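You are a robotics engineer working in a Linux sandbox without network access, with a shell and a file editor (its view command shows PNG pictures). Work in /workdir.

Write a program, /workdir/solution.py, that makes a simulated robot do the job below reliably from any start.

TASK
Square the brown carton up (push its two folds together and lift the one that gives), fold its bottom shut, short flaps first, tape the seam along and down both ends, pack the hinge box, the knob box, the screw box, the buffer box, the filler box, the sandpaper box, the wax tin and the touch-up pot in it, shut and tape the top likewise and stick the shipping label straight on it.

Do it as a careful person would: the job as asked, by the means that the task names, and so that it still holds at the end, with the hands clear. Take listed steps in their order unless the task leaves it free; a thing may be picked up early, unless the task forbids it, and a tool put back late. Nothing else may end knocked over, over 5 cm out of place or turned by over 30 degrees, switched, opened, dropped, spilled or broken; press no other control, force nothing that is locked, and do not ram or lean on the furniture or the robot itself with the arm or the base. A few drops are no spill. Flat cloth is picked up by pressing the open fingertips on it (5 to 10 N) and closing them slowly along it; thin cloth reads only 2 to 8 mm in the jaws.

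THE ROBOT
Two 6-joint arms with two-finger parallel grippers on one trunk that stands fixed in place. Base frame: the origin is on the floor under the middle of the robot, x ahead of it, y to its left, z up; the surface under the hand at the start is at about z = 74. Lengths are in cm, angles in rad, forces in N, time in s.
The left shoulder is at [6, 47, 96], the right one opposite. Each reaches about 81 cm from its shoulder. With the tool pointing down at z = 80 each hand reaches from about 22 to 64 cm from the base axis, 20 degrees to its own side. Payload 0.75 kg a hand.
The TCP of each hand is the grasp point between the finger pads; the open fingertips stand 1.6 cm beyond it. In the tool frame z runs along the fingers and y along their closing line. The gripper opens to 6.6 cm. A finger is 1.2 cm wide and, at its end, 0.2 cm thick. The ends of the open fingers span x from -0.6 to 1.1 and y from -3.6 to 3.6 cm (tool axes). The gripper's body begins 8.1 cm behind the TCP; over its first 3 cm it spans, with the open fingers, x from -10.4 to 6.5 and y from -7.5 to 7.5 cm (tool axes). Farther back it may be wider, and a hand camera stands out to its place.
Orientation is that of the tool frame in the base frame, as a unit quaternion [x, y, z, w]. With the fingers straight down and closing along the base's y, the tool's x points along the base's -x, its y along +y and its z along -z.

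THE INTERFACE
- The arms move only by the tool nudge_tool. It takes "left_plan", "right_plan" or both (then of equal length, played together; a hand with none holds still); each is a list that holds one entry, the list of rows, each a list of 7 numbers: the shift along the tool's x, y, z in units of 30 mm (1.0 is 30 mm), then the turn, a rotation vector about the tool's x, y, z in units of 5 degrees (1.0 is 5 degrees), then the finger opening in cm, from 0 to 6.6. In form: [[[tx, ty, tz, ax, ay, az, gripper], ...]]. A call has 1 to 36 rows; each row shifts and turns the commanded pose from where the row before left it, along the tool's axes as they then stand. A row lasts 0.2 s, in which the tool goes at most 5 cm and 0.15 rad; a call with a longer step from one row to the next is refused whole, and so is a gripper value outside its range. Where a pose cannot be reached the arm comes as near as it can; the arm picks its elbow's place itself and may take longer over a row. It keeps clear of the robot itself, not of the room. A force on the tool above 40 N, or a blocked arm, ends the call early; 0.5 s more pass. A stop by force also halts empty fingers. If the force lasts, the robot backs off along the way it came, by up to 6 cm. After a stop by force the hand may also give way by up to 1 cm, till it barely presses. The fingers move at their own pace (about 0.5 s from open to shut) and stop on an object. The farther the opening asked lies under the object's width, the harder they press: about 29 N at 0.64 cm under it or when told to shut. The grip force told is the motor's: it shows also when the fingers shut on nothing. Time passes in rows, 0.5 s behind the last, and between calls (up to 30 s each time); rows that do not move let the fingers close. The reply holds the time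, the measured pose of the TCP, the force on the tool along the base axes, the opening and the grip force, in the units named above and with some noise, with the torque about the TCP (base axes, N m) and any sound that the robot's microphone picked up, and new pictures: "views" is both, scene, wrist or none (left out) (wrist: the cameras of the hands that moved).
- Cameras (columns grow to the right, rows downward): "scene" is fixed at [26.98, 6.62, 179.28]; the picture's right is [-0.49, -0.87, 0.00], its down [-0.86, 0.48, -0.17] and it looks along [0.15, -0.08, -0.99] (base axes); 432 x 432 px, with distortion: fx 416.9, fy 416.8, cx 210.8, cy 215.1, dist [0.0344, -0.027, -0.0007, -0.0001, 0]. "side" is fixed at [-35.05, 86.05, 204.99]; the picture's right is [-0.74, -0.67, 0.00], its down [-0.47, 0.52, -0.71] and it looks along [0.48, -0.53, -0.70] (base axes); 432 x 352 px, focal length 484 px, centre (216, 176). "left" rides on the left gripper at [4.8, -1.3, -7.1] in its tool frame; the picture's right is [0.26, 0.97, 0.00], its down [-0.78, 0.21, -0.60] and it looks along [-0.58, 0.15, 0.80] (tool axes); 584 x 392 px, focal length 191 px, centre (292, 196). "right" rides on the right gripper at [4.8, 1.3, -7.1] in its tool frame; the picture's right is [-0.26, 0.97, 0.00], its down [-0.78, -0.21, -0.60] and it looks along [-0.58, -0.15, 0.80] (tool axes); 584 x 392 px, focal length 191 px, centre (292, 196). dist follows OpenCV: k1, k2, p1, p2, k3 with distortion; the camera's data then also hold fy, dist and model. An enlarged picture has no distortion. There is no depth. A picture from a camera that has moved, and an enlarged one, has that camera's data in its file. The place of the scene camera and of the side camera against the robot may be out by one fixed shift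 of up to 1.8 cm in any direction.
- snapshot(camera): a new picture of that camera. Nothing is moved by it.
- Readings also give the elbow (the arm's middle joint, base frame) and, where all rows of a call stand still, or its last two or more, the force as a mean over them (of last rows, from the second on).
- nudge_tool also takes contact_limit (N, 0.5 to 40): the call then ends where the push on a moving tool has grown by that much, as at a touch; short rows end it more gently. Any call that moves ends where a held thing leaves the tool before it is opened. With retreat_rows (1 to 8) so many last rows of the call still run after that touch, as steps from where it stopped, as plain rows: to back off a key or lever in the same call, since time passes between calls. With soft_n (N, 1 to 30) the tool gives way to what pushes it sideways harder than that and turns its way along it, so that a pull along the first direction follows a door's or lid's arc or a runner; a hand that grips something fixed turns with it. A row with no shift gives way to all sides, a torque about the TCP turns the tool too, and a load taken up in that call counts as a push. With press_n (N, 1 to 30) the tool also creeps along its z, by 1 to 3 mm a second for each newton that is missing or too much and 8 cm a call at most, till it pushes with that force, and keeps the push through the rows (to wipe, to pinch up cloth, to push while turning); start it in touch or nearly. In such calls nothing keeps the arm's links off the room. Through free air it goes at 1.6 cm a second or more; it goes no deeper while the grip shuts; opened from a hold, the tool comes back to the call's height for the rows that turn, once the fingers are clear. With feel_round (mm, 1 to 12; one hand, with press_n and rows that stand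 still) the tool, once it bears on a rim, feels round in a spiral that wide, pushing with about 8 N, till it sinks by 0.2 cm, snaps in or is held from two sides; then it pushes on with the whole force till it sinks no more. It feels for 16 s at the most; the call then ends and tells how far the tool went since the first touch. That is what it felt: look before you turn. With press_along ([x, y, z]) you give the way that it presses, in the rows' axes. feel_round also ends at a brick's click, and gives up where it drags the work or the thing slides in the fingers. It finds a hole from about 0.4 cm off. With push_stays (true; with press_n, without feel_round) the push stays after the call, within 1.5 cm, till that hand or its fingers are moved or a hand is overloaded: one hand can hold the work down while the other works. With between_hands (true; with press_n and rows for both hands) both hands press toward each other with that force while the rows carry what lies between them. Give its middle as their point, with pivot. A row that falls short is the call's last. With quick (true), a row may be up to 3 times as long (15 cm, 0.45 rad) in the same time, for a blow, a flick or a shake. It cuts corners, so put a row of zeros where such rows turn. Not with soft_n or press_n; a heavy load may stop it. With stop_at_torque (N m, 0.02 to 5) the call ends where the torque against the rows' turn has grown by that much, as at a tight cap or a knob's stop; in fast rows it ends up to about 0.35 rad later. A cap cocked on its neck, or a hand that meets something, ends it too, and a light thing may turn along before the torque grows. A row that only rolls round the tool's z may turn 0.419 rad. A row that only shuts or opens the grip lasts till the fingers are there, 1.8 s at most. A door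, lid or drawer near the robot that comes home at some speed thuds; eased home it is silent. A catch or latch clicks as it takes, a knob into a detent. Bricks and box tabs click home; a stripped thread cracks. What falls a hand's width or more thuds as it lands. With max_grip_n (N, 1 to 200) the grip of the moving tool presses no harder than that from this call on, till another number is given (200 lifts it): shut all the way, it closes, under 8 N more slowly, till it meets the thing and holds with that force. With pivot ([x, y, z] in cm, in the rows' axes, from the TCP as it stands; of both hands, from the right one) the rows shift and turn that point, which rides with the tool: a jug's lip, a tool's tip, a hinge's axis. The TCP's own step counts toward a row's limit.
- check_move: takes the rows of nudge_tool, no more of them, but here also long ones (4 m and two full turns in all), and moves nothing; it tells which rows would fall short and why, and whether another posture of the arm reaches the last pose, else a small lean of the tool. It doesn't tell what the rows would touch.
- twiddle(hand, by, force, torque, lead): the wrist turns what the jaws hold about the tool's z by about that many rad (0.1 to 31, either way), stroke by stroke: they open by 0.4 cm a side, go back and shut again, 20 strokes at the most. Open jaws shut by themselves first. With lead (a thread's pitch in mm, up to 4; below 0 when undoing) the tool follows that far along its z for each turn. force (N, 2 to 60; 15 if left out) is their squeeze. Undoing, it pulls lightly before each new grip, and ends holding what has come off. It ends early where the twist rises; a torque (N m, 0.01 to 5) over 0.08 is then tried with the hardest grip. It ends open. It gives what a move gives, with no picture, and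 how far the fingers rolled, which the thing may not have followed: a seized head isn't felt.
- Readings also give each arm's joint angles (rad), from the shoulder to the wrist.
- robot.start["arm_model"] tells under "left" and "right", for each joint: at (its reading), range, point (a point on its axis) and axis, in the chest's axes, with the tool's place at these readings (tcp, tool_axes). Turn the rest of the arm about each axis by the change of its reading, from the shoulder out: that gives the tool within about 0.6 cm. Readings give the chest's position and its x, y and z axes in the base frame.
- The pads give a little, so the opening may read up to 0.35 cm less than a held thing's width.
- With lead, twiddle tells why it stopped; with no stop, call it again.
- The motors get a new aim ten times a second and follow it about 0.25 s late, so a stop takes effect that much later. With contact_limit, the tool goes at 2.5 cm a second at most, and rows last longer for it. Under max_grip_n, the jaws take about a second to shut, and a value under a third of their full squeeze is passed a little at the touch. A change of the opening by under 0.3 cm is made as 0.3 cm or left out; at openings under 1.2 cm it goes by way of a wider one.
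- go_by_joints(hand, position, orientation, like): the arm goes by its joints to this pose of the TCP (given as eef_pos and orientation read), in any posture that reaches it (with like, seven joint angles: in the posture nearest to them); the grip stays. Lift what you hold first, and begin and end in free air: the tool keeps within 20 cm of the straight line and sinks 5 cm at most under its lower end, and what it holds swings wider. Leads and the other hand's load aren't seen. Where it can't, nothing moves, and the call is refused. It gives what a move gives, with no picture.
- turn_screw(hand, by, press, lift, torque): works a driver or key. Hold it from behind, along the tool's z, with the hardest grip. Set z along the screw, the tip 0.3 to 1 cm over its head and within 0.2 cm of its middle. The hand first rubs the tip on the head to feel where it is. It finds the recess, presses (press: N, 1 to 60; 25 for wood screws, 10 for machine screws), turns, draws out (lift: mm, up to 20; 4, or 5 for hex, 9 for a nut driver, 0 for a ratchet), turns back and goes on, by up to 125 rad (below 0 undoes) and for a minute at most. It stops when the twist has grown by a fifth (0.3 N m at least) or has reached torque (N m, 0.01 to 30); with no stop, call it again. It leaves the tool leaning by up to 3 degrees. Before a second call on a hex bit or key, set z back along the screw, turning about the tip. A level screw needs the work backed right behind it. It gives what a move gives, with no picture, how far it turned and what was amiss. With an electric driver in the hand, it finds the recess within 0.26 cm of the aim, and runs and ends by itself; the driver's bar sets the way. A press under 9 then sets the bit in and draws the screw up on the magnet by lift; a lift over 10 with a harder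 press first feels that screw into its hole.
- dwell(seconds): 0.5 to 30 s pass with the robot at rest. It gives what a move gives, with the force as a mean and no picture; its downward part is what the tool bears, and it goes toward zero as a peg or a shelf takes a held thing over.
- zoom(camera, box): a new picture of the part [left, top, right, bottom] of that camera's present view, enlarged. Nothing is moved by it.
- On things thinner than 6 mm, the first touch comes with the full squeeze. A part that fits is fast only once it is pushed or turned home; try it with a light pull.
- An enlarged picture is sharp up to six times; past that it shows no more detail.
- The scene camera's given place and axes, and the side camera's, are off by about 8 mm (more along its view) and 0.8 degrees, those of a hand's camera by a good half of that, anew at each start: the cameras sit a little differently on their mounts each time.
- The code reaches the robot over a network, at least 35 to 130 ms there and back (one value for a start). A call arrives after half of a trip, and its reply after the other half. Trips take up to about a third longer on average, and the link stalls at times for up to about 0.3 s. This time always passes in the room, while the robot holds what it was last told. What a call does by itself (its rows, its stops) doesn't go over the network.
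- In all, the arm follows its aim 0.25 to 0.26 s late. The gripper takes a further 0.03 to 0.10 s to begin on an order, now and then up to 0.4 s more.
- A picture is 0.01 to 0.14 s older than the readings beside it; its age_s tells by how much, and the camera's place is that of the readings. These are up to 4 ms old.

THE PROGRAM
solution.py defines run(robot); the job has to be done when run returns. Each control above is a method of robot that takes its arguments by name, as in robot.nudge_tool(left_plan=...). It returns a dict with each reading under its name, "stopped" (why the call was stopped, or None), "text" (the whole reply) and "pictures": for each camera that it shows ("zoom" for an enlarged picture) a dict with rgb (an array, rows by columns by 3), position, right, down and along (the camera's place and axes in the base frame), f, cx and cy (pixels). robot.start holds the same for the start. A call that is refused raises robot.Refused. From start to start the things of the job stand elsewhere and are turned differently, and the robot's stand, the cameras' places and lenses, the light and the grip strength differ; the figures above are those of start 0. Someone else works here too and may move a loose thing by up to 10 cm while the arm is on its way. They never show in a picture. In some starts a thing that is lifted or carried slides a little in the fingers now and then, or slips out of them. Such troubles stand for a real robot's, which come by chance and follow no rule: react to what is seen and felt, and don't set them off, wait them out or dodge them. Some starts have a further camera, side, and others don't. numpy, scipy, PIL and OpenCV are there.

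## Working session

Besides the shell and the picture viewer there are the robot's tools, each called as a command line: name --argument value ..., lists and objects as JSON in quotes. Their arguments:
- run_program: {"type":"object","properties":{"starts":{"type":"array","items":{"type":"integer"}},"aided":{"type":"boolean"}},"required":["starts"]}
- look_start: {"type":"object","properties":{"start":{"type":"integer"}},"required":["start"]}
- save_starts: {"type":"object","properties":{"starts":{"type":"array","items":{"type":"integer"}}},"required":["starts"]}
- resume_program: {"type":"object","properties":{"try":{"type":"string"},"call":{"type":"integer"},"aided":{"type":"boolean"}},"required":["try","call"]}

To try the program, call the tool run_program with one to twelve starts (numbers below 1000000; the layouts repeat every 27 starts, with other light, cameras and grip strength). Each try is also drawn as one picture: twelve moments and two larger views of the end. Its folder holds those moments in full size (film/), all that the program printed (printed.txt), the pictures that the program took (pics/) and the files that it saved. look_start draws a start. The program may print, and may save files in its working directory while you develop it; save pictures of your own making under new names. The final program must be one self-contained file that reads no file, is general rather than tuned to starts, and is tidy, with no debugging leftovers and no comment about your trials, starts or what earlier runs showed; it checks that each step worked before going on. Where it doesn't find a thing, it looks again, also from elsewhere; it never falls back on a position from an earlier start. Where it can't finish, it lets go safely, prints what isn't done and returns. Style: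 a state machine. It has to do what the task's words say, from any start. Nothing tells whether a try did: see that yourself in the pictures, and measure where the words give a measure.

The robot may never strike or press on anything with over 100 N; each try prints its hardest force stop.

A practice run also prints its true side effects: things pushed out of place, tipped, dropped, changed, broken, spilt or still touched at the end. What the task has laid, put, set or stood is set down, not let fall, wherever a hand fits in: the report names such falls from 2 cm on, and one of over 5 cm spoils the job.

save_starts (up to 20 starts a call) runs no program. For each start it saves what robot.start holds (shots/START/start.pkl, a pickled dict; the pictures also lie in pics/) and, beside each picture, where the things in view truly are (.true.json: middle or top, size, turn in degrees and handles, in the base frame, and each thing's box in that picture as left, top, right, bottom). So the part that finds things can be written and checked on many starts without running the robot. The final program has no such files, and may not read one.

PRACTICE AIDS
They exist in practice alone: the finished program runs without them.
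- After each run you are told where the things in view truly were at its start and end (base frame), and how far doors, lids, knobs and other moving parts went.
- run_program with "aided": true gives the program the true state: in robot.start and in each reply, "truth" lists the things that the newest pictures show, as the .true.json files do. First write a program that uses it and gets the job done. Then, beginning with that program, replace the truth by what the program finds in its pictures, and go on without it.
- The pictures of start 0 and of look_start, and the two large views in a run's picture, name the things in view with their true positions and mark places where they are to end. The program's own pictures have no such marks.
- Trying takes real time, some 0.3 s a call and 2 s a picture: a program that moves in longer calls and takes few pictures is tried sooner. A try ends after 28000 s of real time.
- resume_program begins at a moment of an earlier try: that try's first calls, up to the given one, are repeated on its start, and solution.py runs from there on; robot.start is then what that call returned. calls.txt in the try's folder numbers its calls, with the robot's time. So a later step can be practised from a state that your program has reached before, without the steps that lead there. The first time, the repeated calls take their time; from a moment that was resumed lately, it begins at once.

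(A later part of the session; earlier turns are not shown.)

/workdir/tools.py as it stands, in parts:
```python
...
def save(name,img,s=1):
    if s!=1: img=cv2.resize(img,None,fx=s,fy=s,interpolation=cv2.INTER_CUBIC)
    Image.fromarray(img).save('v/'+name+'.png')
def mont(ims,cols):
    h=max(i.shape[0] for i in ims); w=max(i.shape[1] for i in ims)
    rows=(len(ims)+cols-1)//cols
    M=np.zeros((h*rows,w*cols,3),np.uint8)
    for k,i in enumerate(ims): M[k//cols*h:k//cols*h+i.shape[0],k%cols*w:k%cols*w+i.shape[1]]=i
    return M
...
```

```bash
cd /workdir; grep -l "16\.7\|17\.3\*" exp/*.py *.py; for f in $(grep -l "16\.7\|17\.3\*" exp/*.py | tail -2); do echo "## $f"; cut -c1-220 $f; done
```

```text
exp/g.py
solution.py
## exp/g.py
HOLD=Pose((-4.6,-1.7,-.7),axes((.78,0,-.625),(.6,0,.8)))
def gun(C,y,z,theta,x=0):
    """roller centre at (x,y,z) of C, handle theta from the vertical toward +y"""
    Rg=rx(-theta)@np.c_[-EZ,-EY,-EX]
    return C@Pose(vec(x,y,z)-Rg@ROLLER,Rg)@HOLD
def endtool(h,t): s=SIDE[h]; return axes((0,s*sind(t),-cosd(t)),(0,-s,0))
def carton(m,guess,side=1):
    if DRY: return guess
    t=m.robot.truth['brown carton']; R=rz(t['yaw']+90); R=R if R[:,0]@guess.R[:,0]>0 else R@rz(180)
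    C=Pose(np.r_[(t['centre']+R[:,0]*8.6*side)[:2],guess.p[2]],R)
    say('   carton',C.p,heading(R[:,0])); return C
def truegun(m):
    G=m.arms[RIGHT].pose@HOLD.inv()
    if DRY: return G
    t=m.robot.truth['red tape gun']; d=unit(np.array(t['centre'])-t['handles'][0])
    z=unit(G.R[:,2]-d*(d@G.R[:,2])); return Pose(t['centre'],axes(z,turn(z,-10.36)@d))
def through(*ws): return {h:[w[h] for w in ws] for h in SIDE}
def shortflaps(m,C,hold=27):
    def short(h,a,off=0,roll=0):
        s=SIDE[h]; t=np.interp(a,[0,70,90,150,170],[65,30,30,10,6])
        return tip_at(flap_pose(C,-s,0,a)@vec(.3+off,0,4.5)+C.R[:,0]*roll,C.R@ry(-8*roll)@endtool(h,t)@rz(s*90*roll))
    def both(angs,**k): return {h:[short(h,a,**k) for a in angs] for h in SIDE}
    for a in m.arms.values(): a.grip=6.4
    m.world=carton_blocks(C)
    m.swing(**{h:postures(h,short(h,0,off=3)+vec(0,0,7))[0][0] for h in SIDE})
    m.move(**both([0],off=3)); m.world=carton_blocks(C,(180,180))[4:]
    m.move(**both([0],off=-.5),speed=1,free=False)
    look(m,C.p,22)
    m.move(**both(range(20,81,10)),speed=1.2,free=False)
    look(m,C.p,22)
    for a in m.arms.values(): a.grip=0
    m.move(**through(*[{h:short(h,80,roll=r) for h in SIDE} for r in np.linspace(0,1,13)]),free=False)
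    m.move(**both(range(80,161,10),roll=1),speed=1.5,free=False)
    look(m,C.p,22)
    if not DRY: m.robot.dwell(seconds=hold)
    m.move(**both(range(160,79,-10),roll=1),speed=1.5)
    m.move(**{h:a.goal+C.R@vec(0,-3*SIDE[h],9) for h,a in m.arms.items()})
def longflaps(m,C,hold=15):
    E={LEFT:1,RIGHT:-1}
    def long(h,b,off=0,r=6.8,y=0,up=0):
        s=SIDE[h]; e=E[h]; lean=np.interp(b,[0,60],[20,0])
        return tip_at(flap_pose(C,0,e,b)@vec(.8+off,0,r)+C.R@vec(0,-s*y,up),C.R@ry(e*lean)@endtool(h,42+b*.1))
    def both(*ks): return {h:[long(h,**k) for k in ks] for h in SIDE}
    m.world=carton_blocks(C,(90,90))
    m.move(**both(dict(b=0,off=2,up=7,y=6),dict(b=0,off=2)))
    m.world=lambda t:carton_blocks(C,(90,90),(90*t,90*t))
    m.move(**both(*[dict(b=b) for b in range(0,91,10)]),speed=1.2,free=False)
    look(m,C.p,22)
    if not DRY: m.robot.dwell(seconds=hold)
    m.world=lambda t:carton_blocks(C,(90,90),(min(90,120-60*t),)*2)
    m.move(**both(*[dict(b=b) for b in range(90,39,-10)]+[dict(b=40,up=5,y=6)]),speed=2)
def backframe(m,guess):
    if DRY: return guess,0
    t=m.robot.truth; c=t['brown carton']; R=rz(c['yaw']+90); R=R if R[:,0]@guess.R[:,0]>0 else R@rz(180)
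    w=max([(t[k]['n'],f(t[k]['now'])) for k,f in(('brown carton right wall',float),('brown carton left wall',float),('brown carton back wall',lambda v:180-v)) if k in t])[1]
    C=Pose(np.r_[(c['centre']+R@vec(17.3*sind(w)-8.65,-17.3*cosd(w),0))[:2],guess.p[2]],R)
    say('   backframe',C.p,heading(R[:,0]),'wall',w); return C,90-w
def endframe(C,h,shear=0):
    """on the hinge of this hand's short flap: y inward, x toward the housing side"""
    s=SIDE[h]
    return C@Pose((8.65,-s*12.15,0),rz(-shear))@Pose((-8.65,0,0),rz(0 if s>0 else 180))
def pusher(E,w,z,x=2.5,lean=10,gap=6.4):
    return E@tip_at((x,w-gap/2,z),ry(-lean)@DOWN)
ARC=[(6*sind(a)-.3*cosd(a),6*cosd(a)+.2*sind(a)) for a in range(0,61,10)]+[(5.3,2),(5.3,1),(5.2,0),(4.8,-1),(4.2,-2),(3.6,-2.5)]
def longpusher(C,h,b,off=0,r=6.3,up=0,y=0):
    e=-SIDE[h]; F=flap_pose(C,0,e,b); t,g=(45,np.interp(b,[0,80],[-28,0])) if h==LEFT else (33,0)
    return tip_at(F@vec(.5+off,0,r)+C.R@vec(0,y,up),turn(F.R[:,0],g)@C.R@rz(0 if e<0 else 180)@ry(-t)@DOWN)
def heard(m,word): return len(re.findall(r'\b'+word+r'\b',' '.join(l for l in m.reply['text'].split('\n') if 'heard' in l)))
def tape(m,C,off=(-.3,-.6,.7)):
    L,R=m.arms.values(); n=[0]
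    def g(y,z,th): return gun(C,y+off[1],z+off[2],th,x=off[0])
    def see(y,cam='scene'):
        look(m,C@vec(0,y,0),14,cam)
        if not DRY and m.robot.truth.get('red tape gun',{}).get('n')==m.robot.n: say('    roller',C.inv()@truegun(m)@ROLLER)
    def go(*way,speed=.8,spin=5):
        m.move(right=[g(*w) for w in way],speed=speed,spin=spin,free=False); n[0]+=1 if DRY else heard(m,'rip')
    def stick(k,y,z,th,nrm,d):
        for more,along in((0,0),(.4,0),(.8,0),(.8,.9),(.8,-.9),(1.3,0)):
            go((y-nrm[0]*(d+more)+nrm[1]*along,z-nrm[1]*(d+more)-nrm[0]*along,th))
            if n[0]>=k: return d+more
        see(y); raise Trouble('cell %d'%k)
    m.world=None
    go((-15.3,-4,-40),speed=2); see(-12)
    d=stick(1,-13.6,-4,-40,(-1,0),.9)
    go((-14,-3,-40),(-14,-.7,-40)); stick(2,-13.6,-.7,-40,(-1,0),d); see(-12)
    go((-14.5,0,-40),(-14.5,3.3,-28),(-10.8,3.3,-15),speed=1.4); d=1.2
    for k in range(9):
        if k==5:
            see(0)
            m.move(left=[L.goal+vec(0,0,5),L.goal+vec(0,0,7)+C.R@vec(3,2,0),longpusher(C,LEFT,90,3,r=3,y=0)]); n[0]+=0 if DRY else heard(m,'rip')
            m.move(left=longpusher(C,LEFT,90,-2.8,r=3,y=0),speed=1,free=False)
        d=stick(3+k,-10.8+2.7*k,1.5,-15+k*k*.47,(0,1),d)
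    see(8)
    go((11.5,2.5,25),(15,2.5,50),(14.7,-.7,58),speed=1.4)
    d=stick(12,13.6,-.7,58,(1,0),1.3); see(10)
    go((13.8,-1,58),(13.8,-3.6,58)); d=stick(13,13.6,-3.6,58,(1,0),d); see(10)
    for th in(45,38,30):
        go((13.6-d,-3.8,th))
        if DRY or heard(m,'snap'): break
    see(10)
    go((16,-4,th),(16,4,20),speed=1.5)
def squeezer(U,h,out=0,swing=0,pitch=0,gap=5):
    s=SIDE[h]; lean=rx(-s*pitch)@rz(swing)
    up=EZ*gap/2*(1 if pitch>=0 else -1)
    return U@tip_at(vec(0,-s*(LONG+out+.5*abs(sind(swing))),6.4)+up-lean@up,lean@axes((0,s,0),EX))
def blocks_up(U,**k): return carton_blocks(U@Pose((0,0,10.1)),**k)
def flip(m,C,E):
    U=C@Pose(R=ry(180)); mid=Pose((0,0,6.5)); L,R=m.arms.values(); out=[-.9]
    def hands(U,out,a=0,b=0): return {LEFT:squeezer(U,LEFT,out,41*a,25*b-12*a),RIGHT:squeezer(U,RIGHT,out,19*a,22*b)}
    def carry(ws,**k):
        m.move(**through(*[hands(U,out[0],a,b) for U,a,b in ws]),free=False,**k)
        if DRY: return
        F=(L.force-R.force)@unit(L.tip-R.tip)/2; out[0]+=np.clip((F-22)/25,-.4,.4); say('    squeeze %.0f out %.2f'%(F,out[0]))
        if F<6: raise Trouble('slip')
    def see():
        look(m,C.p,28)
        if DRY: return
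        t=m.robot.truth['brown carton']; say('    wall-tips',t['centre']-(L.tip+R.tip)/2,'%.1f'%np.linalg.norm(t['centre']-(L.tip+R.tip)/2))
    L.grip=R.grip=5; m.world=blocks_up(U)
    m.swing(**{h:postures(h,P+vec(0,0,14))[0][0] for h,P in hands(U,4,1).items()})
    m.move(**hands(U,1.8,1)); m.settle(LEFT,RIGHT); m.world=None
    carry([(U,1,0)],speed=.8); carry([(U,1,0)],speed=.8); see()
    B=U@mid+vec(0,0,1.8); A=Pose((*E.p[:2],B.p[2]),E.R@ry(180))
    carry([(B@mid.inv(),1,0)],speed=1); see()
    for ts in np.linspace(.1,1,10).reshape(2,-1): carry([(B.toward(A,t)@mid.inv(),1-t,0) for t in ts],speed=1.5,spin=5)
    A=Pose((*E.p[:2],94),A.R); carry([(A@mid.inv(),0,0)],speed=1.5); see()
    for ts in np.arange(10,181,10).reshape(2,-1): carry([(A@Pose(R=ry(a))@mid.inv(),0,0) for a in ts])
    see(); carry([(E+vec(0,0,6.5),0,0)],speed=1.5)
    for ts in np.linspace(1/6,1,6).reshape(2,-1):
        carry([(E+vec(0,0,6.5-4.5*t),0,t) for t in ts],speed=1.5,spin=4); see()
    err=sum(a.pose.p-a.goal.p for a in m.arms.values())/2; E2=E+(-err); say('err',err)
    carry([(E2+vec(0,0,.3),0,1)],speed=.8); see()
    m.move(**hands(E,3,0,1),speed=.8,free=False); m.world=blocks_up(E)
    m.move(**hands(E+vec(0,0,12),7,0,1)); look(m,C.p,28)
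```

```bash
cd /workdir; ls runs/025_start2 runs/073_start34; grep -l "stop\b\|FA\|foldA\|square" exp/*.py; ls -lt --time-style=+%H:%M exp | awk '{print $6,$7}' | tr '\n' ' '; cut -c1-200 exp/e3.py | head -50
```

```text
runs/025_start2:
calls.pkl
calls.txt
film
film.png
log.txt
pics
printed.txt
solution.py
state.pkl

runs/073_start34:
calls.txt
clutter.pkl
film
film.png
log.txt
pics
printed.txt
solution.py
state.pkl
views.pkl
  16:36 e33.py 16:28 e32.py 16:24 e31.py 16:17 e30.py 16:10 e29.py 16:10 g.py 16:01 e28.py 15:46 e27.py 15:45 p.py 15:34 e26.py 15:11 e25.py 14:52 e24.py 14:48 e22.py 14:38 e23.py 14:26 e21.py 14:18 e20.py 14:10 e18.py 14:03 e19.py 13:51 e17.py 13:45 e16.py 13:27 e15.py 13:23 e14.py 13:19 e13.py 13:16 e12.py 13:12 e11.py 13:05 e10.py 12:47 e9.py 12:41 e8.py 12:35 e7b.py 12:32 e7.py 12:21 e6.py 12:18 e3.py 12:16 e5.py 12:08 e4b.py 12:05 e4.py 11:35 e2.py 11:32 e1.py def run(robot):
    m,L,R=begin(robot,2,'016_start2',41)
    K=on_table(40.9,-10.2,-1); c=K@vec(0,0,8)
    B=K@vec(0,-12,.3)
    RL=K.R@rx(-40)@DOWN
    P=K@vec(2,12.3,0)
    def fork(a,r=17.,back=0):
        C=B+K.R@vec(0,-r*cosd(a),r*sind(a)); Rr=K.R@rx(np.interp(a,[45,90,150],[55,30,10]))@DOWN
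        return Pose(C,Rr).ahead(-back+np.interp(a,[45,90,150],[.3,.6,-.3]))
    R.grip=3
    m.move(left=[tip_at(P+vec(0,3,3),RL),tip_at(P+vec(0,1,2),RL),tip_at(P+vec(0,1,-.3),RL)],right=[R.goal+vec(0,-12,0),fork(45,back=8),fork(45,back=3)])
    m.move(left=tip_at(P+vec(0,0,-.3),RL),right=fork(45),speed=1)
    look(m,c,32)
    m.move(right=[fork(a) for a in np.arange(45,91,5)],speed=1.5)
    look(m,c,32)
    m.move(left=[L.goal+vec(0,4,6),L.goal+vec(-5,20,20)])
    look(m,c,32)
    m.move(right=[fork(a) for a in np.arange(90,151,5)],speed=1.5)
    look(m,c,32)
    m.move(right=[fork(a) for a in np.arange(150,89,-5)]+[fork(90,back=4)],speed=1.5)
    look(m,c,32)
    series(m,['left wall'],[2,10])
```

View /workdir/runs/073_start34/film.png

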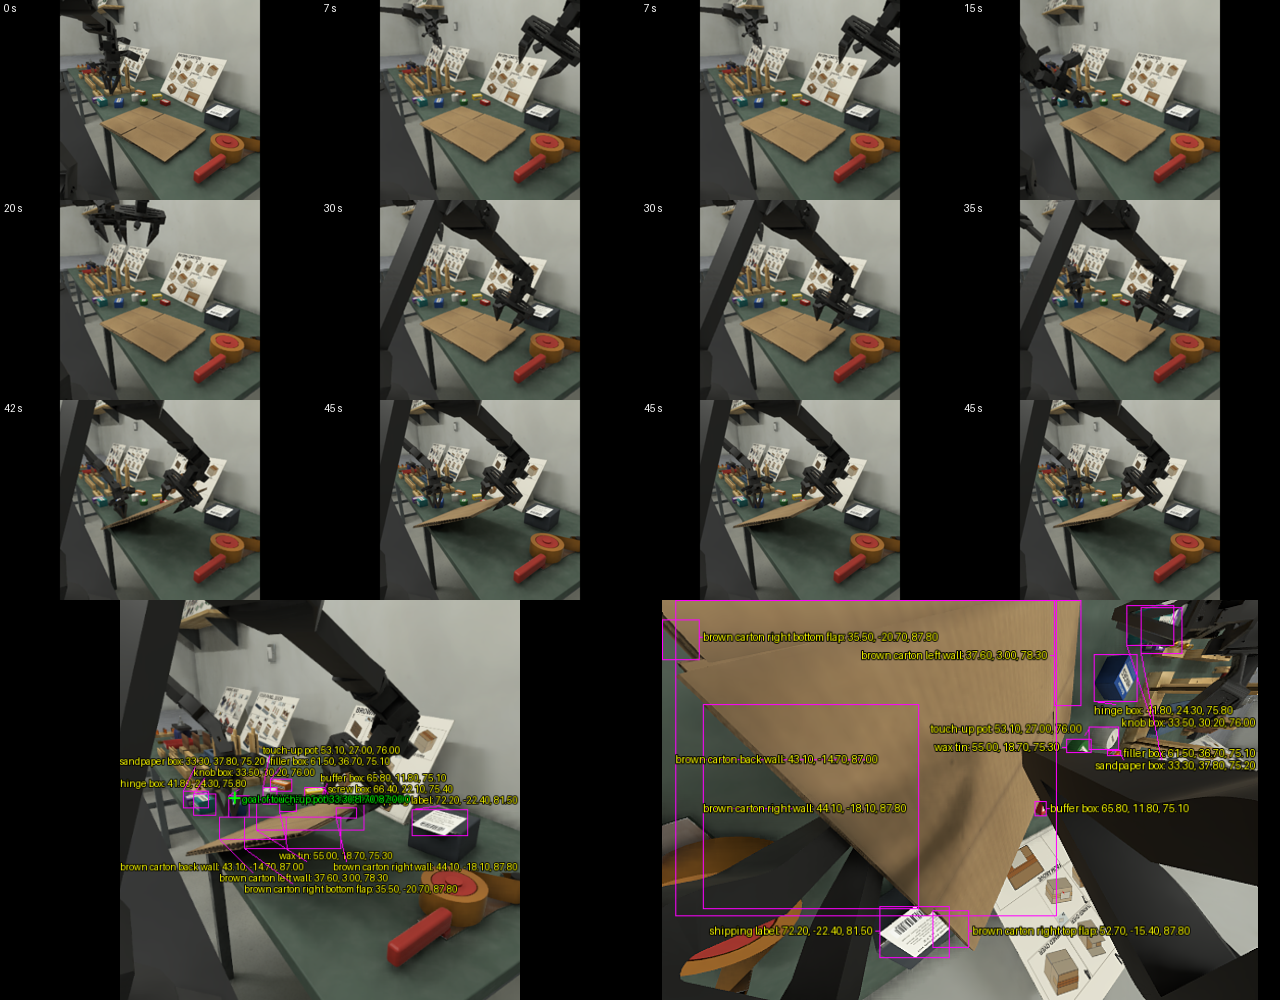

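```bash
cd /workdir; for r in 016 022 023 024 025; do echo "### $r"; awk '/^def run/{f=1} f' runs/${r}_start2/solution.py | cut -c1-230 | head -34; done
```

```text
### 016
def run(robot):
    m,L,R=begin(robot,2,'014_start2',16)
    series(m,['left wall'],[0,10,20])
    m.move(right=R.goal+vec(0,-5,7),speed=4.5)
    series(m,['left wall'],[0,0,0,.5,.5,1,1,2,4,8,20])
### 022
def run(robot):
    m,L,R=begin(robot,2,'016_start2',41)
    K=on_table(40.9,-10.2,-1); c=K@vec(0,-3,8)
    B=K@vec(0,-12,.3)
    RL=axes(K.R@unit((.8,-.35,-.6)),EZ)
    P=K@vec(-12,3,.4)
    say(postures(LEFT,tip_at(P,RL)))
    def fork(a,r=17.,back=0):
        C=B+K.R@vec(0,-r*cosd(a),r*sind(a)); Rr=K.R@rx(np.interp(a,[45,90,150],[55,35,10]))@DOWN
        return Pose(C,Rr).ahead(-back-.3)
    R.grip=3
    m.move(left=[L.goal+vec(0,0,14),tip_at(P+vec(-6,10,14),RL),tip_at(P+vec(-4,0,4),RL),tip_at(P+vec(0,0,1.5),RL)],right=[R.goal+vec(0,-12,0),fork(45,back=8),fork(45,back=3)])
    m.move(left=tip_at(P+vec(0,0,-1),RL),speed=1)
    look(m,c,32)
    for top in (90,120,150):
        m.move(right=fork(45,back=3))
        m.move(right=[fork(a) for a in np.arange(45,top+1,5)],speed=1.5)
        look(m,c,32)
        m.move(right=[fork(a) for a in np.arange(top,44,-5)]+[fork(45,back=4)],speed=1.5)
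        look(m,c,32)
        series(m,['left wall'],[2])
### 023
def run(robot):
    m,L,R=begin(robot,2,'016_start2',41)
    K=on_table(40.9,-10.2,-1); c=K@vec(0,-3,8)
    B=K@vec(0,-12,.3)
    RL=axes(K.R@unit((.6,-.35,-.7)),-EZ)
    P=K@vec(-12,3,.4)
    say(postures(LEFT,tip_at(P,RL)))
    def fork(a,r=17.,back=0):
        C=B+K.R@vec(0,-r*cosd(a),r*sind(a)); Rr=K.R@rx(np.interp(a,[45,90,150],[55,35,10]))@DOWN
        return Pose(C,Rr).ahead(-back-.3)
    R.grip=3
    m.move(left=[L.goal+vec(0,0,14),tip_at(P+vec(-6,10,14),RL),tip_at(P+vec(-4,0,4),RL),tip_at(P+vec(0,0,1.5),RL)],right=[R.goal+vec(0,-12,0),fork(45,back=8),fork(45,back=3)])
    m.move(left=tip_at(P+vec(0,0,-1),RL),speed=1)
    look(m,c,32)
    for top in (90,120,150):
        m.move(right=fork(45,back=3))
        m.move(right=[fork(a) for a in np.arange(45,top+1,5)],speed=1.5)
        look(m,c,32)
        m.move(right=[fork(a) for a in np.arange(top,44,-5)]+[fork(45,back=4)],speed=1.5)
        look(m,c,32)
        series(m,['left wall'],[2])
### 024
def run(robot):
    m,L,R=begin(robot,2)
    def probe(h,poses):
        cur=m.arms[h].command; rows=[]
        for p in poses:
            ch=cur.inv()@p; rows.append([*(ch.p/3),*(np.degrees(rotvec(ch.R))/5),0.]); cur=p
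        t=robot.check_move(**{h+'_plan':[np.array(rows).tolist()]})['text']
        return t
    F=axes(EX,-EZ)
    first=True
    for name,Rr in (('fwd',F),('down',DOWN)):
      for z in (85,100,115):
        for y in (-22,-14,-7,0,5):
            w=[vec(x,y,z) for x in np.arange(28,-6,-1.)]
            t=probe(RIGHT,[Pose(p,Rr).ahead(20) for p in w])
            if first: say(t); first=False
            k=re.search(r'row (\d+): ([^;]*)',t)
            say(name,'wrist y',y,'z',z,'x',k and (29-int(k.group(1)),k.group(2)))
### 025
def run(robot):
    m,L,R=begin(robot,2,'016_start2',41)
    K=on_table(40.9,-10.2,-1); c=K@vec(0,0,8)
    B=K@vec(0,-12,.3)
    RL=K.R@rx(-40)@DOWN
    P=K@vec(2,12.3,0)
    def fork(a,r=17.,back=0):
        C=B+K.R@vec(0,-r*cosd(a),r*sind(a)); Rr=K.R@rx(np.interp(a,[45,90,150],[55,30,10]))@DOWN
        return Pose(C,Rr).ahead(-back+np.interp(a,[45,90,150],[.3,.6,-.3]))
    R.grip=3
    m.move(left=[tip_at(P+vec(0,3,3),RL),tip_at(P+vec(0,1,2),RL),tip_at(P+vec(0,1,-.3),RL)],right=[R.goal+vec(0,-12,0),fork(45,back=8),fork(45,back=3)])
    m.move(left=tip_at(P+vec(0,0,-.3),RL),right=fork(45),speed=1)
    look(m,c,32)
    m.move(right=[fork(a) for a in np.arange(45,91,5)],speed=1.5)
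    look(m,c,32)
    m.move(left=[L.goal+vec(0,4,6),L.goal+vec(-5,20,20)])
    look(m,c,32)
    m.move(right=[fork(a) for a in np.arange(90,151,5)],speed=1.5)
    look(m,c,32)
    m.move(right=[fork(a) for a in np.arange(150,89,-5)]+[fork(90,back=4)],speed=1.5)
    look(m,c,32)
    series(m,['left wall'],[2,10])
```

```bash
cd /workdir; for r in 014; do echo "### $r"; awk '/^def run/{f=1} f' runs/${r}_start2/solution.py | cut -c1-230 | head -34; cut -c1-200 runs/${r}_start2/log.txt | head -30; done; cut -c1-200 runs/025_start2/log.txt | head -24
```

```text
### 014
def run(robot):
    m,L,R=begin(robot,2,'013_start2',13)
    K=on_table(41.5,-3.2,0); c=K@vec(0,-6,8)
    B=K@vec(0,-12,.3)
    def arc(a,r=17.,back=0):
        C=B+K.R@vec(.5,-r*cosd(a),r*sind(a)); Rr=K.R@rx(20-a*.35)@DOWN
        side=K.R@rx(1-a*.35)
        return tip_at(C+side@vec(0,-.4-back,-min(2,.6+a*.03)),Rr)
    m.move(right=[arc(a,back=-.6) for a in np.arange(18,46,3)],speed=1.5)
    look(m,c,32)
    m.move(right=[arc(a,back=-.3) for a in np.arange(48,91,3)],speed=1.5)
    look(m,c,32)
    m.move(right=[arc(a) for a in np.arange(87,59,-3)]+[arc(60,back=3)],speed=1.5)
    look(m,c,32)
    m.robot.dwell(seconds=10)
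    look(m,c,32)
14 16.9  r tip [42.6 -28.6 85. ] err [0.6 -1. 0.6] F [-1 -12 2] g 0.00
    back wall 137 | left top flap 0 | left wall 43 | right top flap -0 | right wall 43 brown carton [41.5, -3.4, 74.2] yaw -91.0 tilt 0
16 20.8  r tip [42.4 -16.5 90.4] err [0.3 -0.2 0.8] F [-7 -8 2] g 0.00
    back top flap 0 | back wall 74 | left top flap -0 | left wall 106 | right wall 106 brown carton [40.9, -10.1, 74.2] yaw -91.0 tilt 0
18 23.9  r tip [42.1 -27.6 89.6] err [0.1 -0.1 1.3] F [3 2 2] g 0.00
    back bottom flap 0 | back top flap 0 | back wall 129 | left wall 51 | right wall 51 brown carton [40.9, -9.9, 74.2] yaw -91.0 tilt 0
    back bottom flap 0 | back top flap 0 | back wall 142 | left wall 38 | right wall 38 brown carton [40.9, -9.9, 74.2] yaw -91.0 tilt 0
42 101.3  l tip [43.4 3. 74.2] err [0.3 -0.1 0.5] F [-5 5 4] g 0.00 r tip [40.5 -35.1 87.3] err [0. 0. 0.4] F [1 -1 2] g 3.01
43 102.5  l tip [44.1 2.8 74.2] err [1. 0.8 0.5] F [-10 20 11] g 0.00 r tip [41.2 -33.8 86.2] err [0.6 -1.1 1. ] F [-4 -20 20] g 2.92
    back wall 137 | left top flap -0 | left wall 43 | right bottom flap -0 | right wall 43 brown carton [41.5, -9.3, 74.2] yaw -91.0 tilt 0
45 105.3  r tip [41.7 -20.8 91.7] err [0.9 0.3 2.2] F [-2 -3 15] g 2.83
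    back wall 89 | left bottom flap -0 | left top flap -0 | left wall 91 | right wall 91 brown carton [41.5, -9.6, 74.2] yaw -92.0 tilt 0
47 108.4  l tip [38.2 21.9 93.9] err [0.1 -0.1 0.2] F [6 -3 -1] g 0.00
    back bottom flap 0 | back wall 88 | right bottom flap -0 | right top flap -0 | right wall 92 brown carton [41.5, -9.6, 74.2] yaw -92.0 tilt 0
49 111.8  r tip [42.1 -6.7 85.7] err [1.1 0.5 4.1] F [-10 -15 25] g 2.92
    back bottom flap 0 | back wall 45 | right bottom flap -0 | right top flap -0 | right wall 135 brown carton [42.3, -7.0, 74.2] yaw -92.0 tilt 0
51 115.8  r tip [40.6 -22.8 92.9] err [-0.1 0.2 0. ] F [0 1 -4] g 3.01
    back bottom flap 0 | back top flap 0 | back wall 100 | right bottom flap -0 | right wall 80 brown carton [41.0, -10.0, 74.2] yaw -91.0 tilt 0
series ['left wall'] 118.6: 129.4:
```

```bash
cd /workdir; python3 - <<'E'
from tools import *
ps=sorted(glob.glob('runs/073_start34/film/*')); print(ps)
ims=[np.array(Image.open(p).convert('RGB')) for p in ps]; print([i.shape for i in ims])
ps2=sorted(glob.glob('runs/073_start37/film/*'))
save('a',mont([np.array(Image.open(p).convert('RGB')) for p in (ps[7],ps[8],ps[9])],3))
E
```

```text
['runs/073_start34/film/00_0s.png', 'runs/073_start34/film/01_7s.png', 'runs/073_start34/film/02_7s.png', 'runs/073_start34/film/03_15s.png', 'runs/073_start34/film/04_20s.png', 'runs/073_start34/film/05_30s.png', 'runs/073_start34/film/06_30s.png', 'runs/073_start34/film/07_35s.png', 'runs/073_start34/film/08_42s.png', 'runs/073_start34/film/09_45s.png', 'runs/073_start34/film/10_45s.png', 'runs/073_start34/film/11_45s.png']
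[(400, 640, 3), (400, 640, 3), (400, 640, 3), (400, 640, 3), (400, 640, 3), (400, 640, 3), (400, 640, 3), (400, 640, 3), (400, 640, 3), (400, 640, 3), (400, 640, 3), (400, 640, 3)]
```

View /workdir/v/a.png

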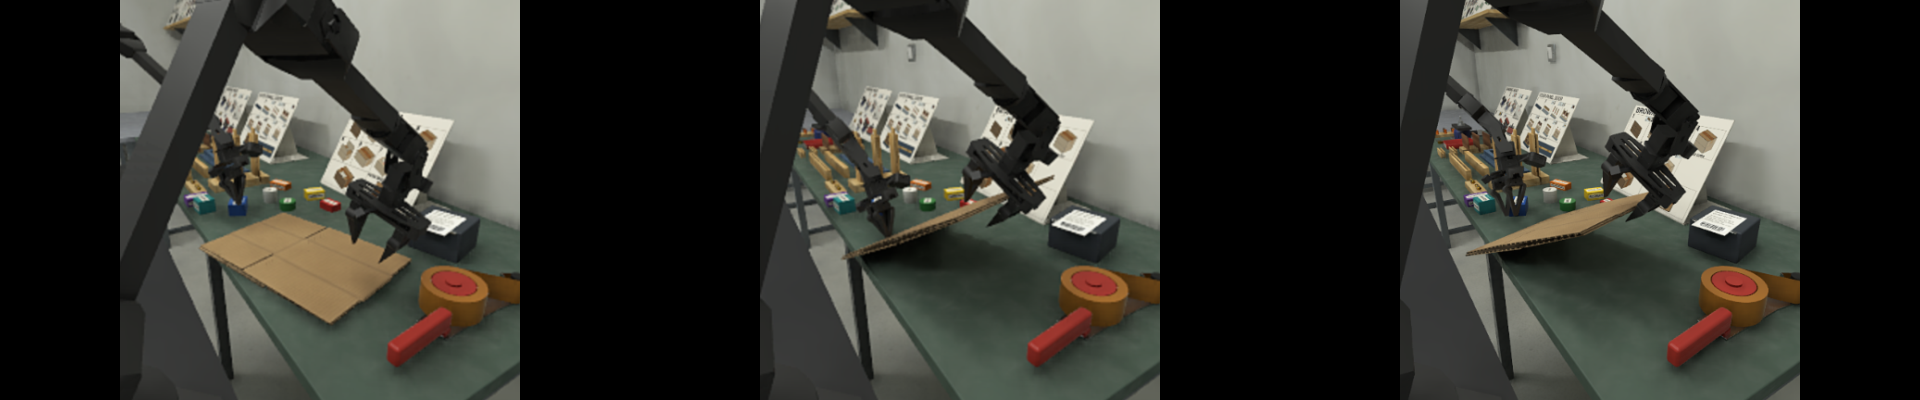

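```bash
cd /workdir; for r in 011 012 013; do echo "### $r"; awk '/^def run/{f=1} f' runs/${r}_start2/solution.py | cut -c1-230 | head -30; cut -c1-200 runs/${r}_start2/log.txt | tail -16; done
```

```text
### 011
def run(robot):
    m,L,R=begin(robot,2)
    K=on_table(41,-3.5,0); c=K@vec(0,-6,8)
    RL=K.R@rx(-28)@DOWN; RR=K.R@rx(15)@DOWN
    L.grip=R.grip=0
    A=K@vec(2,12,.3); B=K@vec(0,-12,.3); C=K@vec(0,-29,.4)
    m.move(left=tip_at(A+vec(0,1.2,12),RL),right=tip_at(C+vec(0,-1.5,12),RR),speed=4)
    m.move(left=tip_at(A+vec(0,1.2,3),RL),right=tip_at(C+vec(0,-1.5,3),RR))
    m.settle(LEFT,RIGHT)
    m.move(left=tip_at(A+vec(0,1.2,0),RL),right=tip_at(C+vec(0,-1.5,0),RR),speed=1)
    look(m,c,32)
    m.move(left=tip_at(A+vec(0,0,0),RL),right=tip_at(C+vec(0,.6,0),RR),speed=.5)
    look(m,c,32)
    def arc(a,r=16.4): return tip_at(B+K.R@vec(0,-r*cosd(a),r*sind(a)),K.R@rx(15+a*.45)@DOWN)
    for a0,a1 in((0,15),(15,45),(45,70)):
        m.move(right=[arc(a) for a in np.arange(a0+3,a1+1,3)],speed=1.5)
        look(m,c,32)
1 2.2  l tip [42.8 9.8 86. ] err [-0.1 0.1 -0.3] F [0 0 2] g 0.00 r tip [40.6 -33.9 85.9] err [-0.4 0.1 -0.5] F [2 1 3] g 0.00
2 3.6  l tip [43. 9.9 76.9] err [-0. 0.2 -0.4] F [2 0 3] g 0.00 r tip [40.5 -33.8 77. ] err [-0.5 0.2 -0.4] F [1 -1 2] g 0.00
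3 4.7  l tip [42.9 9.3 77.7] err [-0.1 -0.4 0.4] F [1 0 -4] g 0.00 r tip [41.3 -33.9 77.4] err [0.3 0.1 0. ] F [0 1 -4] g 0.00
4 5.7  l tip [42.9 9.8 77. ] err [-0.1 0.1 -0.3] F [1 -1 2] g 0.00 r tip [40.7 -34. 77.3] err [-0.3 -0. -0.1] F [6 2 -4] g 0.00
5 6.8  l tip [43.2 9.7 77.3] err [0.2 -0. 0.1] F [-6 4 1] g 0.00 r tip [41.6 -33.9 77.7] err [0.5 0.1 0.3] F [-1 0 -3] g 0.00
6 8.0  l tip [43.5 9.6 74.5] err [0.5 -0.1 0.2] F [-6 4 2] g 0.00 r tip [41.3 -33.9 74.6] err [0.3 0.1 0.2] F [-4 -1 4] g 0.00
    back wall 178 | left top flap 0 | left wall 2 | right wall 2 brown carton [41.0, -3.5, 74.2] yaw -90.0 tilt 0 red tape gun [44.9, -46.1, 76.9] yaw 10.0 tilt 0
8 9.9  l tip [43.4 8.4 74.6] err [0.4 -0.1 0.3] F [-4 4 2] g 0.00 r tip [41.6 -31.6 74.8] err [0.5 0.2 0.4] F [-5 -2 3] g 0.00
    back wall 178 | left top flap 0 | left wall 2 | right top flap -0 | right wall 2 brown carton [41.0, -3.1, 74.2] yaw -90.0 tilt 0
10 11.7  r tip [40.9 -31.4 78.5] err [-0.1 -0. -0. ] F [4 2 -4] g 0.00
    back wall 178 | left top flap 0 | left wall 2 | right bottom flap -0 | right wall 2 brown carton [41.0, -3.1, 74.2] yaw -90.0 tilt 0
12 14.6  r tip [41.2 -27. 86.1] err [0.2 0.1 0.2] F [1 -1 -5] g 0.00
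    front top flap 0 | left bottom flap 0 | left top flap 0 | left wall 2 | right wall 2 brown carton [41.0, -3.1, 74.2] yaw -90.0 tilt 0
14 17.0  r tip [41. -21.2 90. ] err [0. 0.2 0.4] F [-6 -2 1] g 0.00
    back wall 178 | front top flap 0 | left bottom flap 0 | left top flap 0 | left wall 2 brown carton [41.0, -3.1, 74.2] yaw -90.0 tilt 0
### 012
### 013
def run(robot):
    m,L,R=begin(robot,2)
    K=on_table(41,-3.5,0); c=K@vec(0,-6,8)
    RL=K.R@rx(-28)@DOWN; RR=K.R@rx(20)@DOWN
    L.grip=R.grip=0
    A=K@vec(2,12,.0); B=K@vec(0,-12,.3); C=K@vec(1,-29,.0)
    m.move(left=tip_at(A+vec(0,1.2,12),RL),right=tip_at(C+vec(0,-1.5,12),RR),speed=4)
    m.move(left=tip_at(A+vec(0,1.2,3),RL),right=tip_at(C+vec(0,-1.5,3),RR))
    m.settle(LEFT,RIGHT)
    m.move(left=tip_at(A+vec(0,1.2,1.2),RL),right=tip_at(C+vec(0,-1.5,1.2),RR),speed=1)
    m.move(left=tip_at(A+vec(0,1.2,-.5),RL),right=tip_at(C+vec(0,-1.5,-.5),RR),speed=.5)
    look(m,c,32)
    m.move(left=tip_at(A+vec(0,0,-.3),RL),right=tip_at(C+vec(0,0,-.3),RR),speed=.5)
    m.move(left=tip_at(A+vec(0,-.5,-.3),RL),right=tip_at(C+vec(0,1,-.1),RR),speed=.5)
    look(m,c,32)
    m.move(left=tip_at(A+vec(0,-1,-.3),RL),right=tip_at(C+vec(0,2,.1),RR),speed=.5)
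    look(m,c,32)
    def arc(a,r=15.): return tip_at(B+K.R@vec(1,-r*cosd(a),r*sind(a)),K.R@rx(20+a*.45)@DOWN)
    for a0,a1 in((0,15),(15,45),(45,70)):
        m.move(right=[arc(a) for a in np.arange(a0+3,a1+1,3)],speed=1.5)
        look(m,c,32)
3 4.3  l tip [43.1 9.7 77.3] err [0.1 -0. 0.3] F [0 0 3] g 0.00 r tip [41.9 -34. 76.9] err [-0.1 -0. -0.1] F [-2 0 3] g 0.00
4 5.4  l tip [43. 9.7 76.9] err [-0. 0. -0.1] F [-3 2 2] g 0.00
5 6.4  l tip [42.8 9.8 75.1] err [-0.2 0.1 -0.1] F [-4 4 3] g 0.00 r tip [41.9 -34. 75.2] err [-0.1 0. 0. ] F [-2 0 2] g 0.00
6 8.0  l tip [43.2 9.5 73.7] err [0.2 -0.2 0.2] F [-7 5 4] g 0.00 r tip [42. -33.8 73.6] err [-0. 0.2 0.1] F [-5 0 3] g 0.00
    left top flap 0 | left wall 2 | right top flap -0 | right wall 2 brown carton [41.0, -3.5, 74.2] yaw -90.0 tilt 0 red tape gun [44.9, -46.1, 76.9] yaw 10.0 tilt 0
8 9.6  l tip [43.4 8.9 73.6] err [0.4 0.4 -0.1] F [-7 12 3] g 0.00 r tip [42.5 -32.9 73.8] err [0.5 -0.4 0.1] F [-6 -8 2] g 0.00
9 10.8  l tip [43.7 8.9 73.6] err [0.7 0.9 -0.1] F [-9 18 6] g 0.00 r tip [42.5 -32.9 73.8] err [0.5 -1.3 -0.1] F [-5 -17 3] g 0.00
    back wall 178 | left top flap 0 | left wall 2 | right top flap -0 | right wall 2 brown carton [41.3, -3.2, 74.2] yaw -90.0 tilt 0
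11 12.2  l tip [44. 9. 73.6] err [1. 1.5 -0.1] F [-10 26 10] g 0.00 r tip [43. -32.7 74. ] err [0.9 -2.2 -0.1] F [-2 -25 0] g 0.00
    back wall 177 | left top flap 0 | left wall 3 | right top flap -0 | right wall 3 brown carton [41.7, -3.1, 74.2] yaw -90.0 tilt 0
13 14.1  r tip [42.5 -32. 78. ] err [0.5 -1.9 -0.2] F [5 -23 -1] g 0.00
    back wall 164 | left top flap 0 | left wall 16 | right top flap -0 | right wall 16 brown carton [41.6, -2.9, 74.2] yaw -91.0 tilt 0
15 16.9  r tip [42.4 -26.2 85.3] err [0.3 -0.1 0.4] F [-1 -5 -1] g 0.00
    back wall 126 | left top flap 0 | left wall 54 | right top flap -0 | right wall 54 brown carton [41.3, -3.8, 74.2] yaw -91.0 tilt 0
17 19.3  r tip [42.1 -20.9 88.7] err [0.1 -0.1 0.4] F [-6 -4 1] g 0.00
    left top flap 0 | left wall 52 | right bottom flap -0 | right top flap -0 | right wall 52 brown carton [40.7, -4.3, 77.3] yaw -91.0 tilt 15awk: fatal: cannot open file `runs/012_start2/solution.py' for reading: No such file or directory
cut: runs/012_start2/log.txt: No such file or directory
```

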